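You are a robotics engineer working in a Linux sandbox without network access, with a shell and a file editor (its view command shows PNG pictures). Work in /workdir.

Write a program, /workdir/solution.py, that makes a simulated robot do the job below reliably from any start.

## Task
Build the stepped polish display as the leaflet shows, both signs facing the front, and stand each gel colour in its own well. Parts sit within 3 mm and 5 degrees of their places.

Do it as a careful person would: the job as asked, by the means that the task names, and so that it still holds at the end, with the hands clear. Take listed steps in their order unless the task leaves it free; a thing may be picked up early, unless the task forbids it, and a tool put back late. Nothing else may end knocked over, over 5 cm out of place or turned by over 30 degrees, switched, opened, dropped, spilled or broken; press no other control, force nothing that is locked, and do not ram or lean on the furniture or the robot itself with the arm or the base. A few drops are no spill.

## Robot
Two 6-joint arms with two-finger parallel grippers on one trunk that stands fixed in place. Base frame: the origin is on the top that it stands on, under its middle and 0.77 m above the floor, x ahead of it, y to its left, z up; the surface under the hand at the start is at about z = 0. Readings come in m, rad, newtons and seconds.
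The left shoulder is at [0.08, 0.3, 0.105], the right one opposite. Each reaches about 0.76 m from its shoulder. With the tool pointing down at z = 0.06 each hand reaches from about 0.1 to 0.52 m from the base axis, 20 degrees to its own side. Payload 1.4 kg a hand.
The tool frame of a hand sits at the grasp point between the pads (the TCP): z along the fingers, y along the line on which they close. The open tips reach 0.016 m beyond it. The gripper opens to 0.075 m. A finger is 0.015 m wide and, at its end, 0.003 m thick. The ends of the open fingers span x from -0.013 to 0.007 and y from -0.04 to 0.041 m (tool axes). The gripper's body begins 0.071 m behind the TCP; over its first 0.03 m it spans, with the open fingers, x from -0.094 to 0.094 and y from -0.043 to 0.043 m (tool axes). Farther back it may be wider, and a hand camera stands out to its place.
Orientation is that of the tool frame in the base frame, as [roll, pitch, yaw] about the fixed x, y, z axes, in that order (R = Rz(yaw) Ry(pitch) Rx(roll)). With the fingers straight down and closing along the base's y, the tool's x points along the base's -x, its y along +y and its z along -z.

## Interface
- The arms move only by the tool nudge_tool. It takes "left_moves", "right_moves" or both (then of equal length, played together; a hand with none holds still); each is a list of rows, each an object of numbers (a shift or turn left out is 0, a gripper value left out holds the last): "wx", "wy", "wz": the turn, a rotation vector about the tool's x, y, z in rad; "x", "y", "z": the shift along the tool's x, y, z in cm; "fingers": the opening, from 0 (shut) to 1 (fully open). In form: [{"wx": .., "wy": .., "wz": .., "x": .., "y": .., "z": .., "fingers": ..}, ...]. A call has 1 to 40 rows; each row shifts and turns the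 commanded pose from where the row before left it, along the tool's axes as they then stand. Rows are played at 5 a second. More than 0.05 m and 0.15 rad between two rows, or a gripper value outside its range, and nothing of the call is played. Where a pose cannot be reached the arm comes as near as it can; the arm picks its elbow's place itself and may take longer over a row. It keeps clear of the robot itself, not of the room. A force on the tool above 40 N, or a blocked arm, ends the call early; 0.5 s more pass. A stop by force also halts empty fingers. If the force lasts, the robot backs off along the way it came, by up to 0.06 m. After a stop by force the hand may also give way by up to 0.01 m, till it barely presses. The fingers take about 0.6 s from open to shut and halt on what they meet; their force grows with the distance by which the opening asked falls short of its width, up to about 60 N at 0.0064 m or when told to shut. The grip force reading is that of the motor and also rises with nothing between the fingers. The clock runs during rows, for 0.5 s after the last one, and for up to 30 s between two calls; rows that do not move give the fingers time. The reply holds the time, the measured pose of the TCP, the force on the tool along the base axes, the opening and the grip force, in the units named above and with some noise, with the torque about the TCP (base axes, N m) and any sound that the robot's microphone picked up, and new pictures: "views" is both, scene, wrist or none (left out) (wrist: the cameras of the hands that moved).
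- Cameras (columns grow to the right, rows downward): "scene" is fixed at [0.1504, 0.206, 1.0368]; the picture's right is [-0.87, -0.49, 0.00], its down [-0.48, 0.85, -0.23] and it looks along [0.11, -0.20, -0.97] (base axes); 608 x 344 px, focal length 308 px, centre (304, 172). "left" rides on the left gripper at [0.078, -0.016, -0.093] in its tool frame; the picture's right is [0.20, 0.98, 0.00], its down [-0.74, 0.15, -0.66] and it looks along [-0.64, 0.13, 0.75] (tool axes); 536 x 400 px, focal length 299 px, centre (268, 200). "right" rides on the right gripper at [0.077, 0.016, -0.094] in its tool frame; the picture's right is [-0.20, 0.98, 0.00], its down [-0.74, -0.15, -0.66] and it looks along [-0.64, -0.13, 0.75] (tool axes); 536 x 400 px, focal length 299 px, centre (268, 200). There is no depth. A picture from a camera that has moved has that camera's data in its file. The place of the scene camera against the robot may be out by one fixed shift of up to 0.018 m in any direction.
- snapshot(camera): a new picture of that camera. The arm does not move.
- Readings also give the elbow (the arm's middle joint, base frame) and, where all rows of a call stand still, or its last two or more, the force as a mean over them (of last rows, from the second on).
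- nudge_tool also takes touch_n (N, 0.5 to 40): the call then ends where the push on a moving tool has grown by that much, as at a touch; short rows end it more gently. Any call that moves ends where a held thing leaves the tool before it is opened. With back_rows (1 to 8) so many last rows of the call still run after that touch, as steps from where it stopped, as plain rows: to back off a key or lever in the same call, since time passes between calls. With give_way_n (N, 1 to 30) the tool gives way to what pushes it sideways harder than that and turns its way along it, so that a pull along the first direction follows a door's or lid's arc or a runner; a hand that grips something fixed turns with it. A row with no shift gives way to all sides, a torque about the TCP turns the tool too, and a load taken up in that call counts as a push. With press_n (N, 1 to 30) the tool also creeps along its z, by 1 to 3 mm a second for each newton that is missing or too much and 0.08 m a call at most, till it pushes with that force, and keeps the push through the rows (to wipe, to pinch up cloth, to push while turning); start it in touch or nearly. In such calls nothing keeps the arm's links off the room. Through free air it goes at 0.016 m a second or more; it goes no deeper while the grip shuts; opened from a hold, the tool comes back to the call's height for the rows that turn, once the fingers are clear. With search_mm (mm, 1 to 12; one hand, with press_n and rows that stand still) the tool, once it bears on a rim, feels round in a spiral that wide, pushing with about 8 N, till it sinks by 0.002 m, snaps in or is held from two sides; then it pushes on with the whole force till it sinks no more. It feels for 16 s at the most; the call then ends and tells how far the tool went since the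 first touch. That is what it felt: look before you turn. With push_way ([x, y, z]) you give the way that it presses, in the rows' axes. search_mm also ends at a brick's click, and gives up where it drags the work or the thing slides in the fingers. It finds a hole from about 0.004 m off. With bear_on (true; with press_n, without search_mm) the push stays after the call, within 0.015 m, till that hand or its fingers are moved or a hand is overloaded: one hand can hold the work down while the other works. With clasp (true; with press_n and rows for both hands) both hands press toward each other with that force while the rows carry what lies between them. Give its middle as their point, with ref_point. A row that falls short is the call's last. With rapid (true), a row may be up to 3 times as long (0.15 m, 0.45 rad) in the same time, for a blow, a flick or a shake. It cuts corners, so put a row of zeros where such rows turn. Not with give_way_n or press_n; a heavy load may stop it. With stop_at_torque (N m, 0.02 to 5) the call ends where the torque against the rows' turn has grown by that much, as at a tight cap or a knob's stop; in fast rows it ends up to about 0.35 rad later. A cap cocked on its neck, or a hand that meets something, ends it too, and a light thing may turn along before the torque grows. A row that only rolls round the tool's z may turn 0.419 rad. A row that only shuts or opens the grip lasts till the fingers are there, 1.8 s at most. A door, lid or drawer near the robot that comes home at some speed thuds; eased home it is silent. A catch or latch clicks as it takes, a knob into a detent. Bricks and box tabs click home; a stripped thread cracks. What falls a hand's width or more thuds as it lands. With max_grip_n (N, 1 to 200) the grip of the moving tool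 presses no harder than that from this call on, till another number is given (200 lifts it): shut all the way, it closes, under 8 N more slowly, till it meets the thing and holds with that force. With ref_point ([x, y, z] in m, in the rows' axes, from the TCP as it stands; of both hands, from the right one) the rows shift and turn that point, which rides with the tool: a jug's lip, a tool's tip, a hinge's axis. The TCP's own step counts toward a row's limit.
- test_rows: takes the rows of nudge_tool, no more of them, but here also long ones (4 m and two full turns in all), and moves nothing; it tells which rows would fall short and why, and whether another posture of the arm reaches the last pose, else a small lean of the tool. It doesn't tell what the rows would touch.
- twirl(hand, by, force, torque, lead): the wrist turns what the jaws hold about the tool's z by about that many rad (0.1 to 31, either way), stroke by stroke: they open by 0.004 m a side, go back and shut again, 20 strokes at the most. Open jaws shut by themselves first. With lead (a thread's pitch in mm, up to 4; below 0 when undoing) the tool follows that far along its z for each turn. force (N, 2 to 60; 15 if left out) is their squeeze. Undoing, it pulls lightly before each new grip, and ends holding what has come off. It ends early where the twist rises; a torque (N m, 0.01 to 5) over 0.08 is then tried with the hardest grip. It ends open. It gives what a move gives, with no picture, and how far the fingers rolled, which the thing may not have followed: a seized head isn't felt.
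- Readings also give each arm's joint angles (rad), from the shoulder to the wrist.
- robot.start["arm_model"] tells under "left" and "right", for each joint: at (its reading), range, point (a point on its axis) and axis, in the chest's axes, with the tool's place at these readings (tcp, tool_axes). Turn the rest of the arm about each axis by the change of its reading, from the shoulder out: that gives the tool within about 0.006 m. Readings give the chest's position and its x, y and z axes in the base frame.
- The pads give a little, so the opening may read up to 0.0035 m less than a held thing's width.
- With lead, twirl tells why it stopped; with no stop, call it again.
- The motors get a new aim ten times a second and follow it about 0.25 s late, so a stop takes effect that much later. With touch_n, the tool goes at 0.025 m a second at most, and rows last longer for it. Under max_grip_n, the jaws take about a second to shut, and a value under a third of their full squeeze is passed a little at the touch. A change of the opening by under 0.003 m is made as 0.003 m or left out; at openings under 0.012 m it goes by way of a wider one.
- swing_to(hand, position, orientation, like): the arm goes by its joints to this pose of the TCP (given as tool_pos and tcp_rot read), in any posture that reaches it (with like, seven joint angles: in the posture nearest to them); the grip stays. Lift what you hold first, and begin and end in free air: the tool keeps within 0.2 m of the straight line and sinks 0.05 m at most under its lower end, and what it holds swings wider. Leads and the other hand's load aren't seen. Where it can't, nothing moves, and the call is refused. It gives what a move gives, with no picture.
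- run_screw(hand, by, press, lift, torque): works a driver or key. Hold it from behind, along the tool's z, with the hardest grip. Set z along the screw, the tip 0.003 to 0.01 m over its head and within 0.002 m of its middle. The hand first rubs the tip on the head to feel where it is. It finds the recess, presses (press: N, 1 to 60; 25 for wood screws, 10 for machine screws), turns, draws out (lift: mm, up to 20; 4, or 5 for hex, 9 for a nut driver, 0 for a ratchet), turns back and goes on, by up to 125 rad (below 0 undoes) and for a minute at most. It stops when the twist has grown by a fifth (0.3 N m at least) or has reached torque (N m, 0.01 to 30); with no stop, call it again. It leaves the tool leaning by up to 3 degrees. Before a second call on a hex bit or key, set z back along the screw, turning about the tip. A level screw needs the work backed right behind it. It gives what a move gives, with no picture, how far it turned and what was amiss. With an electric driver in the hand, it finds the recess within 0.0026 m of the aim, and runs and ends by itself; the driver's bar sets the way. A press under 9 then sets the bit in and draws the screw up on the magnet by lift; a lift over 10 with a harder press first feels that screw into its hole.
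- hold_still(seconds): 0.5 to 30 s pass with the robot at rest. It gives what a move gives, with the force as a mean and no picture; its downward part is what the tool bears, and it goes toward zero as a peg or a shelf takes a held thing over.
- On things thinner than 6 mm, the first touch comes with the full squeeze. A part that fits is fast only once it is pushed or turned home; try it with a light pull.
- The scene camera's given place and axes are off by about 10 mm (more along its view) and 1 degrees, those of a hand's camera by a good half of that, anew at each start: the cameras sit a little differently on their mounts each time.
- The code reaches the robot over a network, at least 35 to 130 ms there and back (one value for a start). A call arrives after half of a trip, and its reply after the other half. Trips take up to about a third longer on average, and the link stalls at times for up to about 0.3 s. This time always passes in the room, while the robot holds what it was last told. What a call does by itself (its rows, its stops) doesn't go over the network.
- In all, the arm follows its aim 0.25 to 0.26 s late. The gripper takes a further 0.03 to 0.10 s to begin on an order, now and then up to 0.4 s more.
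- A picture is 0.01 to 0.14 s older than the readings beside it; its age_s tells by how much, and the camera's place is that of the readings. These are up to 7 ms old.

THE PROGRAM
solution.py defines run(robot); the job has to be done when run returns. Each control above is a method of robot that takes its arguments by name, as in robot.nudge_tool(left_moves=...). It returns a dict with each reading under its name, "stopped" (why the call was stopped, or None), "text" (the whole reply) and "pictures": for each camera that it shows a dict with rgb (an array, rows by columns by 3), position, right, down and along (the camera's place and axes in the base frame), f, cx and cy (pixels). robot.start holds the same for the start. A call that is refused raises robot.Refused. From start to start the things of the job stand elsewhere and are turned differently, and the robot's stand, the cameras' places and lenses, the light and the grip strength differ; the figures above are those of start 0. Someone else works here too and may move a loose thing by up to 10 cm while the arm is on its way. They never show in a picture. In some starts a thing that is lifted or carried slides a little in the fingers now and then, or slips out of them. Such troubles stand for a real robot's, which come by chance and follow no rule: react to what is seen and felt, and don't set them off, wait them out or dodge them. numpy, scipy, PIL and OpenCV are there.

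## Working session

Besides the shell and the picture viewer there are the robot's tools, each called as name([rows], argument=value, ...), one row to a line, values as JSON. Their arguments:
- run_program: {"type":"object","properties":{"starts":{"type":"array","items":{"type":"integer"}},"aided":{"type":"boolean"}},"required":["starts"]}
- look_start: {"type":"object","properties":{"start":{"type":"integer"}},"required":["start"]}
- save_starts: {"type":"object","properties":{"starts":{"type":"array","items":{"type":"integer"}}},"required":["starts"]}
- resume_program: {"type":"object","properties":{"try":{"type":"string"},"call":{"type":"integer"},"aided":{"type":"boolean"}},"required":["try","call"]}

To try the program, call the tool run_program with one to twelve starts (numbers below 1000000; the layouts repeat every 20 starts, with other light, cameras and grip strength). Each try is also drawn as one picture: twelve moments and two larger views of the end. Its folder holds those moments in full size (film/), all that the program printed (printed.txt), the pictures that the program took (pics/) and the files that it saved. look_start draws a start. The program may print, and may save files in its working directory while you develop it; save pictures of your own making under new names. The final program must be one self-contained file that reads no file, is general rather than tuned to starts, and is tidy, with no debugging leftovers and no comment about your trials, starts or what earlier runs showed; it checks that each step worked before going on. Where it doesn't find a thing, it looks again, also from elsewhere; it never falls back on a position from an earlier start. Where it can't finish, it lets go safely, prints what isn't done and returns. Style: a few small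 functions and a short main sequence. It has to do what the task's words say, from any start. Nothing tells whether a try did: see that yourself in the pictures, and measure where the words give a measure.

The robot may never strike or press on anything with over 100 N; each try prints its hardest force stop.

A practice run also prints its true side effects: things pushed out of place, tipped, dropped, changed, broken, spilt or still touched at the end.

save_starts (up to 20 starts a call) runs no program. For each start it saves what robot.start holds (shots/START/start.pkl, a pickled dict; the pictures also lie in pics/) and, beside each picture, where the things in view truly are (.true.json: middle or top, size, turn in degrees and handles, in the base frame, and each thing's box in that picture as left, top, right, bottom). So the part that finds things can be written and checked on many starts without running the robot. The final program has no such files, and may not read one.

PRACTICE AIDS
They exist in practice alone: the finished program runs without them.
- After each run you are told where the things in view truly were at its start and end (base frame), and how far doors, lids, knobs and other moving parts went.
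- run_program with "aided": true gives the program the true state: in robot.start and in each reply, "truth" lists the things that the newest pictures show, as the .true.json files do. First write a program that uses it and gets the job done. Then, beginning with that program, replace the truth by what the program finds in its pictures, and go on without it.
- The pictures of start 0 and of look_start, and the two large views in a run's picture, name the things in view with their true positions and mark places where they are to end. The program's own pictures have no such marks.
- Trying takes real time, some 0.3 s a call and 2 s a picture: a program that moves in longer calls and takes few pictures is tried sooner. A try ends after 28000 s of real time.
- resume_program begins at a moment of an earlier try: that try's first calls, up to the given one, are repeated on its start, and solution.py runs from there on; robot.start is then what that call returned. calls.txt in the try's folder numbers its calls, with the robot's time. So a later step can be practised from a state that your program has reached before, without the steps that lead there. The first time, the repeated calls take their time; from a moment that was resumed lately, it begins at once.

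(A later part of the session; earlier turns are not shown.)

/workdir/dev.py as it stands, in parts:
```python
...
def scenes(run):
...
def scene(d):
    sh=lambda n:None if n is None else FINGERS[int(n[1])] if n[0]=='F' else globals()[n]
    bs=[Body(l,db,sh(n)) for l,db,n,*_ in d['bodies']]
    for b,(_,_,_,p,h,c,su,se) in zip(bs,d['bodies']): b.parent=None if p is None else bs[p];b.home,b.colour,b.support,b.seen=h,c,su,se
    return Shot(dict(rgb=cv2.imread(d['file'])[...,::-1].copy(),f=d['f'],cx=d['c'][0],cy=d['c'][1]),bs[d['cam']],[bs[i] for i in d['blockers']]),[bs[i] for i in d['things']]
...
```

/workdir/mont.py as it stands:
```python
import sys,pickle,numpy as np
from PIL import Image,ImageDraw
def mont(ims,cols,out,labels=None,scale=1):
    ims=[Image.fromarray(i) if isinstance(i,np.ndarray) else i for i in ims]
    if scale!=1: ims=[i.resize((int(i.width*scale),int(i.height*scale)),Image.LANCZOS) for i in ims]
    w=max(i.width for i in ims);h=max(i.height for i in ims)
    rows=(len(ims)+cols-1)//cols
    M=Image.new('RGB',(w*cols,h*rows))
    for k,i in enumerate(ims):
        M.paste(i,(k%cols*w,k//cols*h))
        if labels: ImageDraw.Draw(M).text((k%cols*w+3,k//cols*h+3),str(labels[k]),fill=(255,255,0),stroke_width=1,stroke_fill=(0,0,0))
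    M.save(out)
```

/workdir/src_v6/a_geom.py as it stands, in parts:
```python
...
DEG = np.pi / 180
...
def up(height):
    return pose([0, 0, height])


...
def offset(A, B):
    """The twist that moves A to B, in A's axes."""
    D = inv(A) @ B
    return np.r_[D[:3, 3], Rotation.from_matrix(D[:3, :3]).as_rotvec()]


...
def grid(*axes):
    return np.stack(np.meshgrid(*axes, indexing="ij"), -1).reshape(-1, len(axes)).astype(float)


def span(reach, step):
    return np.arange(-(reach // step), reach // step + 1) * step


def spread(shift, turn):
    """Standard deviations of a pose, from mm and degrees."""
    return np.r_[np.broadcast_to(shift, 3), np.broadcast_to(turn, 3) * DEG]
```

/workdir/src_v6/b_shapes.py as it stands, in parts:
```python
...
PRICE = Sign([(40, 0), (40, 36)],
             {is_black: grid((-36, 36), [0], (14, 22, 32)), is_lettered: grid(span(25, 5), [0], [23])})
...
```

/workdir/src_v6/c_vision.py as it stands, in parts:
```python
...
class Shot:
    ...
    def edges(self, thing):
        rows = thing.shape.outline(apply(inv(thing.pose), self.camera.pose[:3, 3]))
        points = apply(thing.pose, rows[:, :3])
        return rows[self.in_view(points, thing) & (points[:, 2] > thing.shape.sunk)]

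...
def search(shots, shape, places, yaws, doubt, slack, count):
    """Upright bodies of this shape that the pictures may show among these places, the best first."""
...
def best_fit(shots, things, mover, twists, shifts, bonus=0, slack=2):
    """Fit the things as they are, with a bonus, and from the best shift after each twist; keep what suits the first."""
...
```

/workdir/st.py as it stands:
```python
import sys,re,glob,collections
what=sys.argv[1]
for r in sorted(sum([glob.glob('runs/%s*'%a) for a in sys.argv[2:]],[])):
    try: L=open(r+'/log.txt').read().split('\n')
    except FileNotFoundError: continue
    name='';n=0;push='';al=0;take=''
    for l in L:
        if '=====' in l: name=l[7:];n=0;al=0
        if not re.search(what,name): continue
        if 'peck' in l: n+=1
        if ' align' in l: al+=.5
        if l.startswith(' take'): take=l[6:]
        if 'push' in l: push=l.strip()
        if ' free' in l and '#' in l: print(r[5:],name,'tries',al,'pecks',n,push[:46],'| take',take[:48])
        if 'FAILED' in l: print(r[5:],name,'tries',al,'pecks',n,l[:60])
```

View /workdir/v/m.png

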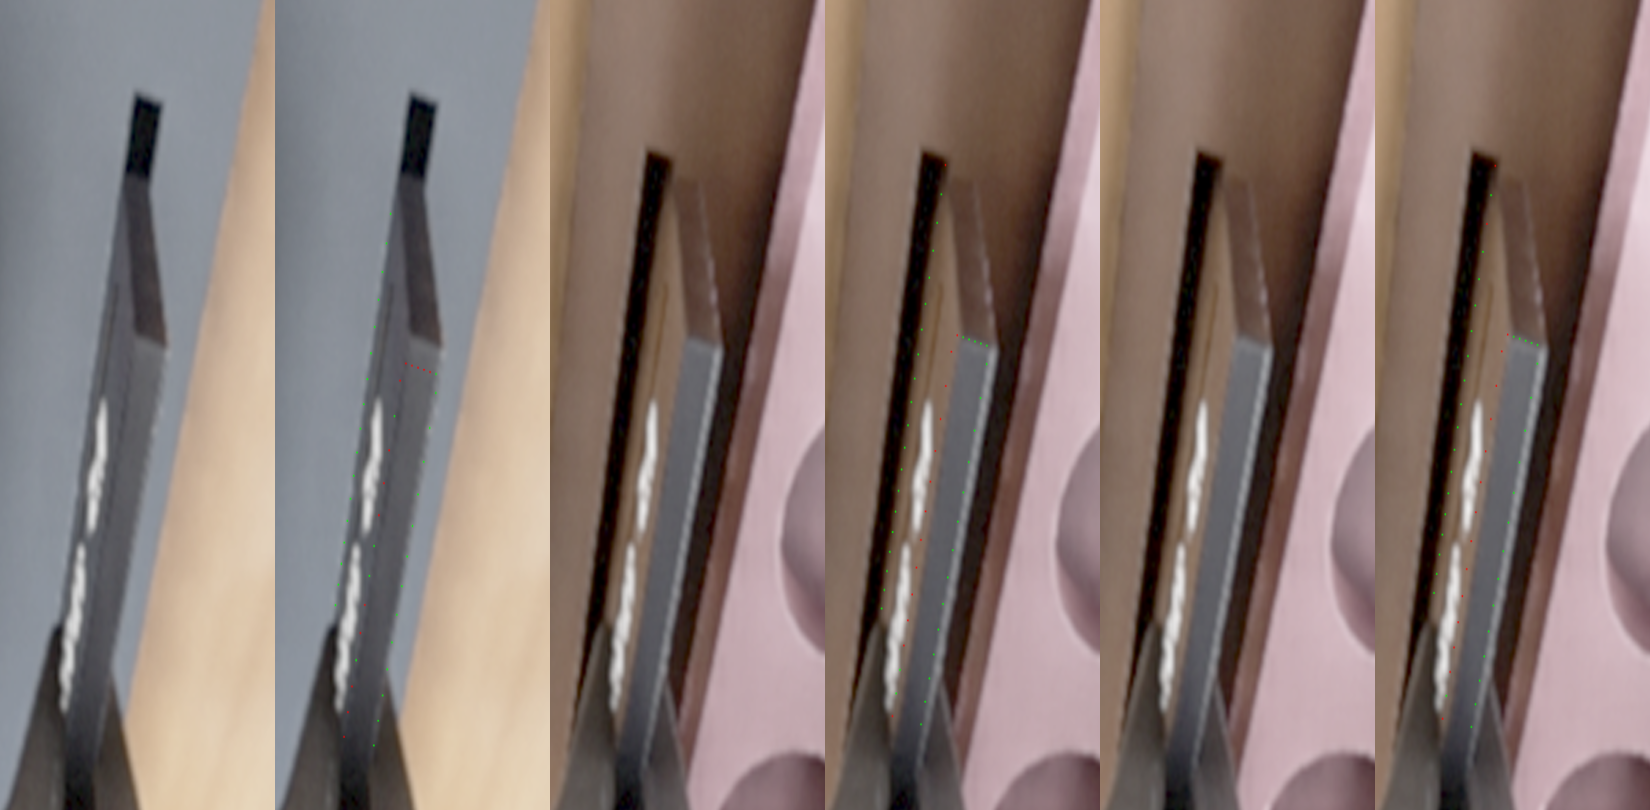

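```bash
cd /workdir && cat > p2.py <<'E'
from dev import *
import sys
runs=[r.split('/')[-1] for a in ('037','040','044','045') for r in sorted(glob.glob(f'runs/{a}_*'))]
full=PRICE.edges.copy()
def variant(v):
    def outline(eye):
        if abs(eye[1])>35: return np.vstack([full,PRICE.ends])
        e=full if v=='A' else full[full[:,2]>1]
        return np.vstack([e,PRICE.tips[PRICE.tips[:,0]*eye[0]>0]])
    PRICE.outline=outline
def look(shot,part,xr,bonus=.13):
    jaws=part.parent
    pivots=[np.r_[0,0,0,0,a*DEG,0] for a in sorted(span(PIV,4),key=abs)]
    shifts=grid(span(xr,1),[0],np.arange(-27,7,1.5))
    best_fit([shot],[part],jaws,pivots,shifts,bonus=bonus)
v=sys.argv[1];PIV=int(sys.argv[2]);variant(v)
for r in runs:
    S=scenes(r);L=[]
    for k,d in S.items():
        if d['text']=='held' and d['bodies'][d['things'][0]][2]=='PRICE': L.append(d)
    ref=None;out='';cur=None
    for d in L[:5]:
        sh,(p,)=scene(d)
        if ref is None: ref=cur=p.parent.local
        p.parent.local=cur
        look(sh,p,0);cur=p.parent.local
        o=offset(ref,cur)/spread(1,1);out+=' | %.2f %4.1f %4.1f %4.1f'%(p.support,o[0],o[2],o[4])
    # pretended slides
    sh,(p,)=scene(L[1]);p.parent.local=ref;look(sh,p,0);good=p.parent.local;out2=''
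    for dz in (4,8,14):
        p.parent.local=good@up(dz);look(sh,p,0);o=offset(good,p.parent.local)/spread(1,1);out2+=' %4.1f/%4.1f'%(o[2],o[4])
    print(r.ljust(12),out2,out)
E
OMP_NUM_THREADS=1 python3 p2.py A 16 > /tmp/a.txt & OMP_NUM_THREADS=1 python3 p2.py B 0 > /tmp/b.txt; wait; cat /tmp/a.txt; echo; cat /tmp/b.txt
```

```text
037_start1     0.9/ 0.4  0.2/-0.2  0.2/-0.2  | 0.90 -0.2 -0.1  0.5 | 1.00  0.1 -0.1 -0.2 | 1.00  0.3  0.1 -0.3
037_start11    0.8/ 0.4  0.1/ 0.1  0.1/ 0.1  | 0.89  0.4  0.6 -0.7 | 1.00  0.2  0.1 -0.1 | 1.00  0.1 -0.1 -0.0
037_start6     0.7/ 0.6 -0.0/-0.2 -0.0/-0.2  | 0.76 -0.0 -0.2 -0.2 | 0.96  0.3  0.3 -0.3 | 0.96  0.5  0.7 -0.2
037_start7     1.0/ 0.4  0.2/-0.1  0.2/-0.1  | 0.88 -0.1  0.0  0.5 | 0.96  0.5  1.0 -0.0 | 1.00  0.5  1.0 -0.2
037_start8     1.1/ 0.6  0.1/ 0.2  0.1/ 0.2  | 0.80 -0.2 -0.4  0.0 | 0.98 -0.1 -0.3  0.4 | 1.00 -0.1 -0.2  0.5
037_start9     0.9/ 0.7 -1.4/-3.3 16.1/-0.0  | 0.86 -0.3 -0.5  0.1 | 0.64  0.2  0.5 -0.0 | 1.00  0.3  1.1  0.5
040_start0     1.3/ 0.7  0.3/ 0.1  0.3/ 0.1  | 0.96 -0.1  0.2  0.5 | 0.96  0.3  0.7  0.2 | 0.96  0.4  0.8  0.1
040_start10    2.6/-0.8  0.6/ 3.3  0.2/ 3.2  | 0.92 -0.0 -0.0  0.2 | 0.79 -0.0  0.3  0.6 | 0.98  0.2  0.6  0.5
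040_start2     1.0/ 0.3 -0.2/-0.6 -0.2/-0.6  | 0.76 -0.9 -0.1 -0.8 | 0.96  0.3  4.8  2.1 | 0.94  0.5  4.7  1.7 | 0.96  0.6  4.6  1.3
040_start3     0.3/ 0.1 -0.0/-0.0 -0.0/-0.0  | 0.83  0.0 -0.1 -0.2 | 0.97  0.2  0.2  0.0 | 0.80  0.3 -0.1 -0.9 | 0.82  0.1 -0.3 -0.5 | 0.79  0.3  0.2 -0.3
040_start4     0.8/ 0.5 -0.1/-0.1 -0.1/-0.1  | 0.68  0.3  0.4 -0.4 | 0.98  0.2  0.1 -0.0 | 1.00  0.2 -0.1 -0.2
040_start5     1.7/ 0.6  3.2/ 1.3  0.5/ 0.0  | 0.82 -0.0 -0.2 -0.2 | 0.98  0.3  0.6 -0.3 | 0.80  0.5  1.0 -0.1
044_start14    1.8/ 1.2  1.2/ 3.5  0.6/ 3.3  | 0.62 -0.2 -0.3  0.1 | 0.60  0.1  0.4  0.3 | 0.78  0.2  0.6  0.5
044_start15    5.4/-0.3  7.9/-0.1 12.2/ 0.7  | 0.78 -0.2 -0.6  0.1 | 0.78 -0.7 -1.8  0.6 | 0.90 -1.0 -2.4  0.9
044_start16    1.1/ 0.5  2.3/ 1.4  0.3/ 0.1  | 0.88  0.1  0.4  0.1 | 1.00  0.6  1.7 -0.1 | 1.00  0.7  1.7  0.0
044_start17    1.6/ 0.6  2.7/ 1.5  0.5/ 0.2  | 0.83  0.1  0.1 -0.0 | 0.98  0.7  1.3 -0.0 | 1.00  0.8  1.6 -0.0
044_start18    1.1/ 0.8  0.3/ 0.2  0.3/ 0.2  | 0.92  0.3  0.4 -0.6 | 1.00  0.0 -0.1  0.0 | 0.64  0.1  0.1  0.1 | 0.96  0.1  0.4  0.7 | 0.96  0.1  0.4  0.8
044_start19    1.5/ 1.4  0.7/ 0.8  0.7/ 0.8  | 0.76  0.3  0.5 -0.3 | 0.88  0.0 -0.3 -0.1 | 0.96  0.2  0.1  0.0 | 0.96  0.2  0.3  0.6 | 0.96  0.1  0.2  0.7
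045_start20    0.9/ 0.4  0.2/ 0.1  0.2/ 0.1  | 0.82 -0.0 -0.0  0.2 | 1.00  0.2  0.4  0.4 | 0.94  0.3  0.5  0.3
045_start21    1.4/ 0.1 -1.4/-4.8 -1.5/-5.0  | 0.77 -0.1 -0.2 -0.3 | 0.85  0.4 -0.0 -1.7 | 0.98  0.7 -0.5 -3.5 | 0.98  0.9 -1.0 -4.6 | 0.96  1.1 -1.4 -5.4
045_start26    0.9/ 0.6  0.1/ 0.2  0.1/ 0.2  | 0.96  0.0  0.1  0.0 | 1.00  0.2  0.5  0.3 | 1.00  0.2  0.7  0.7 | 0.98  0.1  0.5  0.6 | 1.00  0.1  0.5  0.6
045_start27    5.2/ 0.1  6.4/ 0.9  2.0/ 3.4  | 0.71 -0.1  0.1  0.5 | 0.73  1.2 -5.3 -3.5 | 0.72  1.4 -4.5 -3.4 | 0.72  1.4 -4.2 -3.1
045_start28    0.8/ 0.5  0.1/ 0.1  0.1/ 0.1  | 0.88  0.1  0.4  0.2 | 1.00  0.8  2.3 -0.0 | 0.96  1.0  2.2 -0.2 | 1.00  1.0  2.2 -0.3 | 1.00  1.0  2.2 -0.5
045_start29    1.1/ 0.6 -0.0/-0.2 15.8/-0.7  | 0.82 -0.2  0.3  0.7 | 0.86  0.2  0.7  0.3 | 1.00  0.4  0.8  0.2
045_start31    0.7/ 0.3 -0.1/-0.1 -0.1/-0.1  | 0.92 -0.0 -0.0  0.1 | 0.98  0.3  0.5  0.2 | 0.98  0.3  0.3 -0.1
045_start33    1.9/ 0.8  0.5/ 0.2  0.5/ 0.2  | 0.74 -0.1  0.1  0.4 | 0.94  0.4  1.0  0.3 | 0.80  0.6  1.3  0.3 | 0.78  0.8  1.5  0.2 | 0.78  0.8  1.7  0.3

037_start1     1.0/ 0.6  0.1/-0.0  0.1/-0.0  | 0.81 -0.2 -0.2  0.3 | 1.00  0.2  0.2  0.0 | 1.00  0.3  0.2 -0.2
037_start11    0.3/ 0.2  0.2/ 0.1  0.2/ 0.1  | 0.79  0.4  0.8 -0.6 | 1.00  0.1 -0.0 -0.0 | 1.00  0.2  0.0  0.0
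037_start6     0.7/ 0.6  0.2/ 0.1  0.2/ 0.1  | 0.66 -0.0 -0.1 -0.1 | 0.97  0.4  0.6  0.1 | 0.97  0.5  0.8  0.1
037_start7     1.1/ 0.5  0.2/-0.0  0.2/-0.0  | 0.79 -0.2 -0.1  0.7 | 1.00  0.5  1.2  0.1 | 1.00  0.7  1.3 -0.2
037_start8     1.2/ 0.7  0.2/ 0.2  0.2/ 0.2  | 0.69 -0.3 -0.6  0.4 | 1.00 -0.1 -0.1  0.5 | 1.00 -0.1 -0.1  0.6
037_start9     0.9/ 0.8  0.3/ 0.3  0.3/ 0.3  | 0.78 -0.4 -0.3  0.9 | 1.00  0.2  0.9  0.7 | 1.00  0.3  1.0  0.5
040_start0     1.4/ 0.9 -0.1/-0.1 -0.1/-0.1  | 0.94 -0.1  0.1  0.5 | 0.97  0.3  0.9  0.4 | 0.97  0.4  1.0  0.4
040_start10    3.4/-0.4 -0.9/-0.2  0.3/ 0.7  | 0.82 -0.0 -0.1  0.1 | 0.76 -0.1  0.0  0.8 | 0.94  0.2  0.9  0.8
040_start2     1.3/ 0.7 -0.1/-0.2 -0.1/-0.2  | 0.66 -0.9  0.1 -0.7 | 0.62 -1.1 -0.8 -1.1 | 0.62 -1.1 -1.1 -1.5 | 0.66 -1.0 -1.1 -1.8
040_start3     0.5/ 0.3 -0.1/-0.2 -0.1/-0.2  | 0.74  0.1 -0.4 -0.7 | 0.94  0.3 -0.0 -0.5 | 0.91  0.3  0.1 -0.5 | 0.68  0.1 -0.3 -0.4 | 0.91  0.3  0.2 -0.3
040_start4     0.9/ 0.6  0.2/ 0.1  0.2/ 0.1  | 0.59 -0.4 -1.0  0.0 | 1.00  0.1  0.1  0.1 | 1.00  0.2  0.2  0.1
040_start5     1.7/ 0.8  3.4/ 1.6  0.4/ 0.2  | 0.72 -0.2 -0.5  0.3 | 1.00  0.3  0.8  0.1 | 0.91  0.4  1.0  0.2
044_start14    1.7/ 1.0 -0.1/-0.1 -0.1/-0.1  | 0.69 -0.9 -2.0  0.5 | 0.62 -1.3 -3.2  0.4 | 0.72 -1.3 -3.5  0.0
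044_start15   -0.8/ 0.1 -0.3/ 0.3 -0.3/ 0.3  | 0.81 -0.2 -0.5  0.1 | 0.88 -0.6 -1.7  0.5 | 0.88 -0.8 -2.0  0.6
044_start16    1.2/ 0.6  2.8/ 1.7  0.3/ 0.2  | 0.88  0.3  0.9  0.1 | 1.00  0.6  1.6 -0.0 | 1.00  0.7  1.7  0.0
044_start17    1.6/ 0.8  2.8/ 1.8  0.5/ 0.3  | 0.71  0.0 -0.0  0.0 | 1.00  0.7  1.4  0.1 | 1.00  0.8  1.8  0.3
044_start18    1.1/ 1.0  0.2/ 0.3  0.2/ 0.3  | 0.85  0.3  0.4 -0.7 | 1.00  0.0 -0.1  0.2 | 0.97  0.0  0.1  0.5 | 0.97  0.0  0.2  0.9 | 0.97  0.0  0.2  0.8
044_start19    0.9/ 0.7  0.2/ 0.2  0.2/ 0.2  | 0.78  0.6  1.1 -0.6 | 0.97  0.1 -0.1  0.1 | 0.97  0.0 -0.1  0.3 | 0.97  0.0  0.0  0.6 | 0.97  0.0  0.2  0.7
045_start20    0.9/ 0.4  2.1/ 1.6  0.2/ 0.1  | 0.71 -0.1 -0.1  0.3 | 1.00  0.2  0.4  0.2 | 1.00  0.3  0.6  0.2
045_start21    1.0/-0.1 -0.4/-1.3 -0.4/-1.3  | 0.88 -0.1 -0.3 -0.6 | 0.88  0.4 -0.2 -2.1 | 0.94  0.6 -0.7 -3.4 | 1.00  0.9 -1.1 -4.4 | 1.00  1.0 -1.3 -5.2
045_start26    1.1/ 0.7  0.2/ 0.2  0.2/ 0.2  | 1.00 -0.0  0.3  0.3 | 1.00  0.1  0.5  0.4 | 1.00  0.2  0.6  0.5 | 1.00  0.2  0.7  0.5 | 1.00  0.2  0.7  0.4
045_start27    1.2/ 0.7 -5.6/-0.5 -5.6/-0.5  | 0.56 -0.0  0.0  0.4 | 0.81 -0.0  1.6 -0.5 | 0.78  0.3  1.7 -0.6 | 0.82  0.6  1.6 -0.7
045_start28    1.0/ 0.5  0.3/ 0.1  0.3/ 0.1  | 0.76  0.2  1.0  0.5 | 1.00  0.7  2.1  0.1 | 1.00  0.9  2.2 -0.1 | 1.00  1.0  2.2 -0.3 | 1.00  1.1  2.2 -0.5
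045_start29    1.2/ 0.7  0.3/ 0.2  0.3/ 0.2  | 0.78 -0.4 -0.2  0.5 | 1.00  0.3  1.0  0.5 | 1.00  0.4  1.0  0.4
045_start31    0.8/ 0.4 -0.1/-0.2 -0.1/-0.2  | 0.88 -0.0  0.0  0.3 | 0.97  0.3  0.5  0.2 | 0.97  0.4  0.6  0.1
045_start33    0.0/-0.1  0.4/ 0.3  0.4/ 0.3  | 0.75 -0.1 -0.0  0.2 | 0.94  0.5  1.1  0.3 | 0.84  0.6  1.3  0.3 | 0.84  0.7  1.4  0.3 | 0.81  0.7  1.5  0.5
```

```bash
cd /workdir && awk '/===== price/{f=1} /===== white/{f=0} f' runs/045_start21/log.txt | grep -vE "align|chose" | sed 's/  */ /g' | cut -c1-100 | awk 'NR<40 || NR>88'; python3 st.py 'price|header' 045 | cut -c1-120
```

```text
 ===== price sign
#105 read (381.2 257.4 3.8 y-88.6 t1.4) 0.97 119 4.76
#106 reach (379.1 255.6 3.9 y-88.6 t1.3) 0.87 70
#107 reach (379.3 255.4 3.9 y-88.6 t1.1) 0.67 70
 over [ -0.61 -0.64 -14.64 0.03 0.11 -0.05]
 down [-0.32 -0.23 -0.84 0.03 0.1 -0.16]
 take 3.0 [-0.02 0.28 -0.41 -0.2 -0.01 -0.16]
#108 held 0.73 49 [-0.39 0.06 2.68 0.03 7.54 0.02]
#109 held 0.87 47 [ 0.21 0.01 0.02 0.04 -1.15 -0.03]
 is [-9.1 -3.59 27.53 0.06 2.43 0.44]
#111 held 0.98 48 [ 0.3 0. -0.5 -0.03 -1.6 -0.06]
 is [-5.42 0.28 19.95 0.16 6.77 -0.26]
 peck 1 10 [-3.99 0.23 1.85] [-4. 0.] [ 0.4 -1.2 3.9]
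#113 held 0.98 51 [ 0.11 0.01 -0.28 -0.03 -0.64 -0.01]
 seen [-6.08 1.37 1.83]
 peck 1 10 [-4.84 0.76 1.31] [-4.09 0.28] [ 0.3 -0.9 4.2]
 peck 1 10 [-4.9 0.94 1.8 ] [-3.98 -0.59] [ 0.6 -0.4 2.3]
#115 held 0.98 51 [-0.02 0.04 -0.12 0.03 -0.21 0.02]
 seen [-5.81 2.07 1.71]
 peck 1 10 [-2.74 0.46 1.14] [-3.87 0.58] [ 0.1 -1. 4.5]
 peck 1 10 [-3.17 0.19 1.23] [-4.25 -0.15] [-0.4 -0.4 3.9]
#117 held 0.94 51 [ 0.06 0.04 -0.07 0.05 -0.42 0.01]
 seen [-3.97 2.07 1.35]
 peck 1 10 [-3.27 0.1 1.15] [-3.76 -0.5 ] [ 0. -1.9 3.9]
 peck 1 10 [-3.85 0.91 1.28] [-4.08 0.99] [-0.7 1.3 1.8]
#119 held 0.98 51 [ 0.03 -0. 0.15 -0.04 0.03 0.01]
 seen [-4.66 2.05 1.67]
 peck 1 10 [-4.27 -0.37 1.27] [-4.15 -0.99] [-0.1 -0.6 2.4]
 peck 1 10 [-3.52 1.17 1.38] [-3.67 0.41] [ 0.2 -2.2 3.6]
#121 held 0.98 51 [-0.02 0.01 -0.04 -0.01 -0.04 0.01]
 seen [-4.13 2.16 1.55]
 peck 1 10 [-4.43 0.57 1.23] [-4.35 0.48] [-0.2 -0.6 2.4]
 peck 1 10 [-3.79 -1.72 1.3 ] [-3.83 -1.2 ] [ 1.1 -1.2 3.4]
#123 held 0.96 51 [-0.01 -0.02 0.07 -0.1 0.17 -0.01]
 seen [-4.45 0.36 1.89]
 peck 1 10 [-4.2 1.13 1.35] [-3.87 1.33] [ 0.7 -1.1 4.1]
 peck 1 10 [-5.04 1. 1.3 ] [-4.38 -0.73] [-0.3 -0.2 4.6]
#125 held 0.98 51 [-0. -0.01 -0.13 -0.06 -0.18 -0.01]
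 seen [-5.7 1.04 1.53]
 peck 1 10 [-3.97 -0.49 2.75] [-3.97 -1.13] [ 0.3 -0.4 4. ]
#155 held 0.96 51 [-0.03 -0.03 -0.06 -0.09 0.03 -0.02]
 seen [-4.53 1.68 2.72]
 peck 1 10 [-3.21 1.3 2.35] [-3.75 1.1 ] [ 0.2 -0.7 4.8]
 peck 1 10 [-3.23 0.37 2.08] [-4.47 -0.28] [ 1.6 -1.8 5.6]
#157 held 0.96 51 [-0.1 0.01 -0.03 -0. 0.16 0.02]
 seen [-3.25 1.87 3.03]
 peck 1 10 [-3.42 -0.36 2.97] [-3.55 -0.96] [ 1.9 -1.4 4.5]
 peck 1 10 [-4.57 0.16 2.8 ] [-4.15 1.89] [-0.8 -1.2 4.5]
#159 held 1.0 51 [-0.02 -0.02 -0.13 -0.06 -0.12 -0.02]
 seen [-5.43 0.61 2.66]
 peck 1 10 [-4.93 -2.72 -0.84] [-4.29 -1.88] [ 0.6 -1. 0.8]
 peck 1 10 [-4.44 -1.19 -3.68] [-3.36 0.77] [-0.4 -0.3 0.3]
 peck -1 10 [-0.05 -2.11 -3.97] [ 3.5 -1.19] [-0.3 -0.8 1.1]
 push [-0.12 -1.99 2.22] [-0.12 -2.57 2.21] [-0.1 -0.4 3.2]
 push [-0.03 -1.79 2.02] [-0.02 -2.37 2.01] [-0.2 -0.1 4. ]
 push [ 0.01 -1.97 1.94] [ 0.02 -2.45 1.54] [ 0.1 -0.1 4.5]
#161 free
 sits price sign 0.98 61 0.8 [-0.02 -0.11 -0.02 0.76 -0.05 0.29] -0.13 
#162 view [0.0, 0.99, 0.86, 0.0, 0.96, 0.98, 0.8, 0.0]
 sits header sign 0.8 295 0.6 [ 0.16 0.21 0.13 1.12 0.03 -0.03] 1.62 
 sits price sign 0.0 0 0.0 [0. 0. 0. 0. 0. 0.] 0.0 
#163 view [0.8, 0.96, 1.0, 0.99, 0.98, 0.97, 1.0, 0.87]
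 sits price sign 0.87 139 0.31 [ 0.14 -0.09 0.03 0.05 0.03 0.21] 2.9 
045_start20 header sign tries 3.5 pecks 39 push [-2.72 -0.19  1.52] [-2.72 -0.38  1.15] [ | take 3.2 [ 0.92 -0.62  0.07 
045_start20 price sign tries 1.0 pecks 2 push [0.88 1.97 0.88] [0.88 1.87 1.16] [ 0.9 - | take 2.9 [-0.56  0.64 -0.23 -0
045_start21 header sign tries 5.5 pecks 90 push [4.12 2.03 0.15] [ 4.12  1.91 -0.19] [ 0. | take 3.0 [-0.58 -1.   -0.2  
045_start21 price sign tries 13.0 pecks 42 push [ 0.01 -1.97  1.94] [ 0.02 -2.45  1.54] [ | take 3.0 [-0.02  0.28 -0.41 
045_start26 header sign tries 1.5 pecks 8 push [-0.87 -0.93  4.15] [-0.89 -1.76  1.29] [ | take 3.3 [-1.05  0.89  0.57 -
045_start26 price sign tries 2.0 pecks 6 push [-0.28  0.79  0.81] [-0.27  0.55  1.39] [ | take 3.0 [ 0.08  1.91  0.14 -0
045_start27 header sign tries 1.0 pecks 6 push [0.37 1.3  3.62] [0.33 0.11 0.59] [-0.3   | take 3.2 [-0.65 -0.39 -0.62 -
045_start27 price sign tries 1.0 pecks 2 push [4.77 0.02 3.14] [ 4.78 -0.12  2.29] [0.1 | take 3.0 [-0.38 -0.32  0.6  -0
045_start27 price sign tries 1.0 pecks 2  FAILED complete the price sign does not sit in its place
045_start27 price sign tries 0 pecks 0  FAILED complete no grasp fits
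045_start27 price sign tries 0 pecks 0  FAILED complete no grasp fits
045_start27 price sign tries 0 pecks 0  FAILED complete no grasp fits
045_start27 price sign tries 0 pecks 0  FAILED complete no grasp fits
045_start27 price sign tries 0 pecks 0  FAILED complete no grasp fits
045_start27 price sign tries 0 pecks 0  FAILED complete no grasp fits
045_start28 header sign tries 5.5 pecks 91  FAILED complete it did not go in
045_start28 header sign tries 4.5 pecks 89 push [6.96 1.27 1.11] [6.96 1.04 0.63] [0.1 0. | take 3.1 [ 0.34 -0.35 -0.64 
045_start28 price sign tries 2.0 pecks 5 push [-0.02 -0.41  0.35] [-0.02 -0.29  0.25] [ | take 3.1 [-0.35 -0.12  0.58 -0
045_start29 header sign tries 1.0 pecks 10 push [-4.13  1.18  1.12] [-4.13  0.8   0.68] [ | take 3.1 [ 0.1   0.31  0.52 
045_start29 price sign tries 1.0 pecks 2 push [0.81 1.07 0.71] [0.81 1.48 0.91] [-0.1   | take 3.1 [-0.28  0.93 -0.32 -0
045_start31 header sign tries 1.5 pecks 7 push [-2.   -1.11  1.53] [-2.   -1.22  0.84] [ | take 3.2 [ 0.49 -0.03  1.15 -
045_start31 price sign tries 1.0 pecks 2 push [0.77 1.58 0.33] [0.78 1.18 1.18] [-0.4 - | take 2.9 [-0.17 -0.66 -0.09 -0
045_start33 header sign tries 5.0 pecks 48 push [-2.14  2.93  1.09] [-2.15  2.14  0.25] [ | take 3.0 [ 0.06 -0.75  0.42 
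045_start33 price sign tries 3.0 pecks 9 push [ 0.45 -0.09  0.85] [ 0.46 -0.47  1.4 ] [ | take 3.0 [ 0.09  0.36 -0.12 -0
```

```bash
cd /workdir && cat > hp.py <<'E'
import sys,re,glob
for r in sorted(sum([glob.glob('runs/%s*'%a) for a in sys.argv[2:]],[])):
    on=False;out='';last=None;grp=[]
    def flush():
        global out,grp
        if grp:
            v=grp[-1];out+=' %s@%d×%d(%.1f,%.1f,%.1f)'%('F' if v[0]>0 else 'N',v[1],len(grp),*v[2:5]);grp=[]
    for l in open(r+'/log.txt'):
        if '=====' in l: flush();on=re.search(sys.argv[1],l)
        if not on: continue
        v=[float(x) for x in re.findall(r'-?\d+\.?\d*',l)]
        if ' peck ' in l:
            if grp and grp[-1][:2]!=v[:2]: flush()
            grp.append(v)
        elif '   is ' in l and grp: flush();out+='\n            '
        elif 'push' in l: flush();out+=' P%.1f'%max(v[2],v[5])
        elif 'FAILED' in l: flush();out+=' FAILED'
    flush();print(r[5:].ljust(12)+out)
E
python3 hp.py header 044 045
```

```text
044_start14  F@30×1(0.8,-4.6,-3.8) N@30×1(0.9,-4.0,-4.4) F@20×2(-0.4,0.5,-1.6) N@20×1(-0.6,0.2,-4.2) F@10×4(-2.5,-0.2,-1.4) N@10×1(-2.2,0.1,-4.9) P1.1
044_start15  F@30×1(-0.6,-3.3,-4.8) N@30×1(-1.4,-5.0,-3.7) F@20×2(-0.6,-1.6,-2.8) N@20×1(-1.1,-0.7,-3.6) F@10×4(-3.9,-2.1,-2.0) N@10×1(-4.2,-1.7,-3.2) P1.6 P2.2 P2.3
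044_start16  F@30×1(-0.1,-3.6,-4.4) N@30×1(0.2,-3.9,-3.2) F@20×16(-1.1,1.5,0.3)
             F@30×1(-0.2,-4.0,-3.9) N@30×1(-0.2,-5.0,-3.4) F@20×3(0.1,2.0,-3.0) N@20×1(-0.9,2.2,-3.4) F@10×13(-6.1,2.5,-3.4) N@10×1(-7.0,1.2,-3.6) P0.8
044_start17  F@30×1(-0.2,-4.3,-6.1) N@30×1(-0.4,-4.5,-4.5) F@20×1(-1.1,0.4,-4.4) N@20×1(0.2,-0.4,-4.7) F@10×1(0.0,-0.1,-2.9) N@10×1(-0.1,-0.3,-5.0) P2.2 P2.5 P3.1 P4.0
044_start18  F@30×1(-0.8,-4.8,-3.2) N@30×1(-0.8,-4.5,-4.8) F@20×3(0.1,0.4,-3.3) N@20×1(-1.5,0.8,-4.2) F@10×23(7.3,0.7,-1.5) N@10×1(5.7,0.8,-2.5) P1.0
044_start19  F@30×1(-1.0,-4.5,-4.6) N@30×1(-1.6,-3.9,-3.1) F@20×2(0.5,-1.5,-4.4) N@20×1(-0.8,-0.8,-2.4) F@10×24(5.8,-0.1,0.3)
             F@30×1(-0.2,-4.7,-3.7) N@30×1(0.7,-4.4,-3.5) F@20×2(1.1,-1.0,-3.0) N@20×1(0.7,-1.4,-4.0) F@10×1(-0.0,-2.2,-2.1) N@10×1(0.1,-1.9,-3.0) P1.2 P1.6
045_start20  F@30×1(-0.1,-3.6,-4.0) N@30×1(-0.9,-5.1,-3.7) F@20×3(0.3,-0.6,-1.8) N@20×1(-0.6,-0.3,-3.9) F@10×24(7.3,-0.2,-0.6)
             F@30×1(-0.4,-3.8,-3.3) N@30×1(-0.1,-4.3,-2.7) F@20×4(0.1,-1.0,-3.9) N@20×1(-0.2,-1.0,-2.9) F@10×1(-0.4,-2.0,-1.7) N@10×1(-1.0,-0.9,-3.7) P1.6 P1.5
045_start21  F@30×1(0.3,-4.0,-4.5) N@30×1(0.7,-4.0,-4.6) F@20×5(0.4,-0.1,-1.9) N@20×1(-1.1,1.1,-4.3) F@10×24(8.0,2.0,-0.3)
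             F@30×1(-0.2,-3.9,-6.3) N@30×1(-0.7,-3.9,-4.3) F@20×3(-1.5,0.5,-2.1) N@20×1(-1.0,1.2,-4.7) F@10×24(7.2,1.8,-0.5)
             F@30×1(-0.0,-2.9,-3.9) N@30×1(0.1,-4.1,-3.0) F@20×4(0.2,0.2,-2.8) N@20×1(-0.1,0.7,-3.7) F@10×20(4.2,1.6,-1.3) N@10×1(4.6,1.6,-1.4) P0.1
045_start26  F@30×1(-0.6,-4.2,-4.7) N@30×1(-0.9,-4.4,-4.2) F@20×2(0.5,-1.6,-2.7) N@20×1(0.3,-1.9,-3.6) F@10×2(-0.6,-1.6,-1.4) N@10×1(-0.8,-2.0,-3.7) P2.5 P2.4 P3.6 P4.2
045_start27  F@30×1(1.0,-3.6,-4.6) N@30×1(1.5,-5.1,-3.9) F@20×1(0.0,-0.7,-3.1) N@20×1(-0.0,-0.4,-4.3) F@10×1(0.8,0.8,-1.7) N@10×1(0.8,0.4,-4.8) P1.9 P1.8 P2.7 P3.6
045_start28  F@30×1(-0.2,-3.4,-3.5) N@30×1(-0.5,-4.1,-4.5) F@20×2(1.1,-0.2,-3.1) N@20×1(-0.5,0.1,-4.4) F@10×24(7.4,0.6,0.6)
             F@30×1(0.1,-3.6,-3.8) N@30×1(0.2,-4.3,-3.6) F@20×2(1.0,-0.4,-3.2) N@20×1(0.0,-0.1,-4.0) F@10×24(7.9,1.4,0.6)
             F@30×1(0.3,-5.4,-3.7) N@30×1(1.5,-5.0,-4.3) F@20×6(1.9,-0.3,-3.4) N@20×1(0.6,0.3,-2.4) F@10×24(8.4,-0.0,0.4) FAILED F@30×2(1.4,-4.5,-3.8) N@30×1(1.6,-3.2,-4.1) F@20×1(-0.3,0.5,-5.4) N@20×1(-1.2,1.1,-3.5) F@10×24(7.7,1.4,0.2)
             F@30×1(0.2,-4.0,-4.5) N@30×1(0.8,-4.9,-3.1) F@20×3(0.9,0.3,-4.1) N@20×1(-1.2,0.3,-3.6) F@10×24(6.5,1.4,0.5)
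             F@30×1(0.9,-5.6,-4.0) N@30×1(1.2,-5.4,-3.6) F@20×3(0.1,0.5,-2.9) N@20×1(-0.1,0.6,-4.3) F@10×23(7.9,0.5,-2.0) N@10×1(7.5,0.2,-2.2) P1.1
045_start29  F@30×1(0.1,-3.4,-2.9) N@30×1(-0.3,-3.6,-3.3) F@20×1(-1.1,-0.1,-3.1) N@20×1(-0.7,-0.1,-3.6) F@10×5(-4.1,-0.1,-2.8) N@10×1(-3.6,0.1,-3.8) P1.1
045_start31  F@30×1(0.2,-3.7,-5.4) N@30×1(0.6,-4.2,-4.4) F@20×2(-0.4,-0.8,-5.8) N@20×1(-0.8,-0.9,-3.9) F@10×1(-0.5,-1.7,-2.7) N@10×1(-0.9,-1.7,-4.4) P1.8 P1.5
045_start33  F@30×1(-0.7,-3.7,-5.0) N@30×1(0.4,-3.9,-4.7) F@20×4(-0.0,0.8,-1.9) N@20×1(-0.1,1.9,-3.9) F@10×24(7.6,2.2,0.0)
             F@30×1(0.2,-3.5,-3.0) N@30×1(1.3,-4.0,-2.0) F@20×9(1.1,0.8,-2.8) N@20×1(0.8,1.9,-3.4) F@10×4(-3.7,1.0,-2.3) N@10×1(-2.2,1.9,-2.5) P1.1
```

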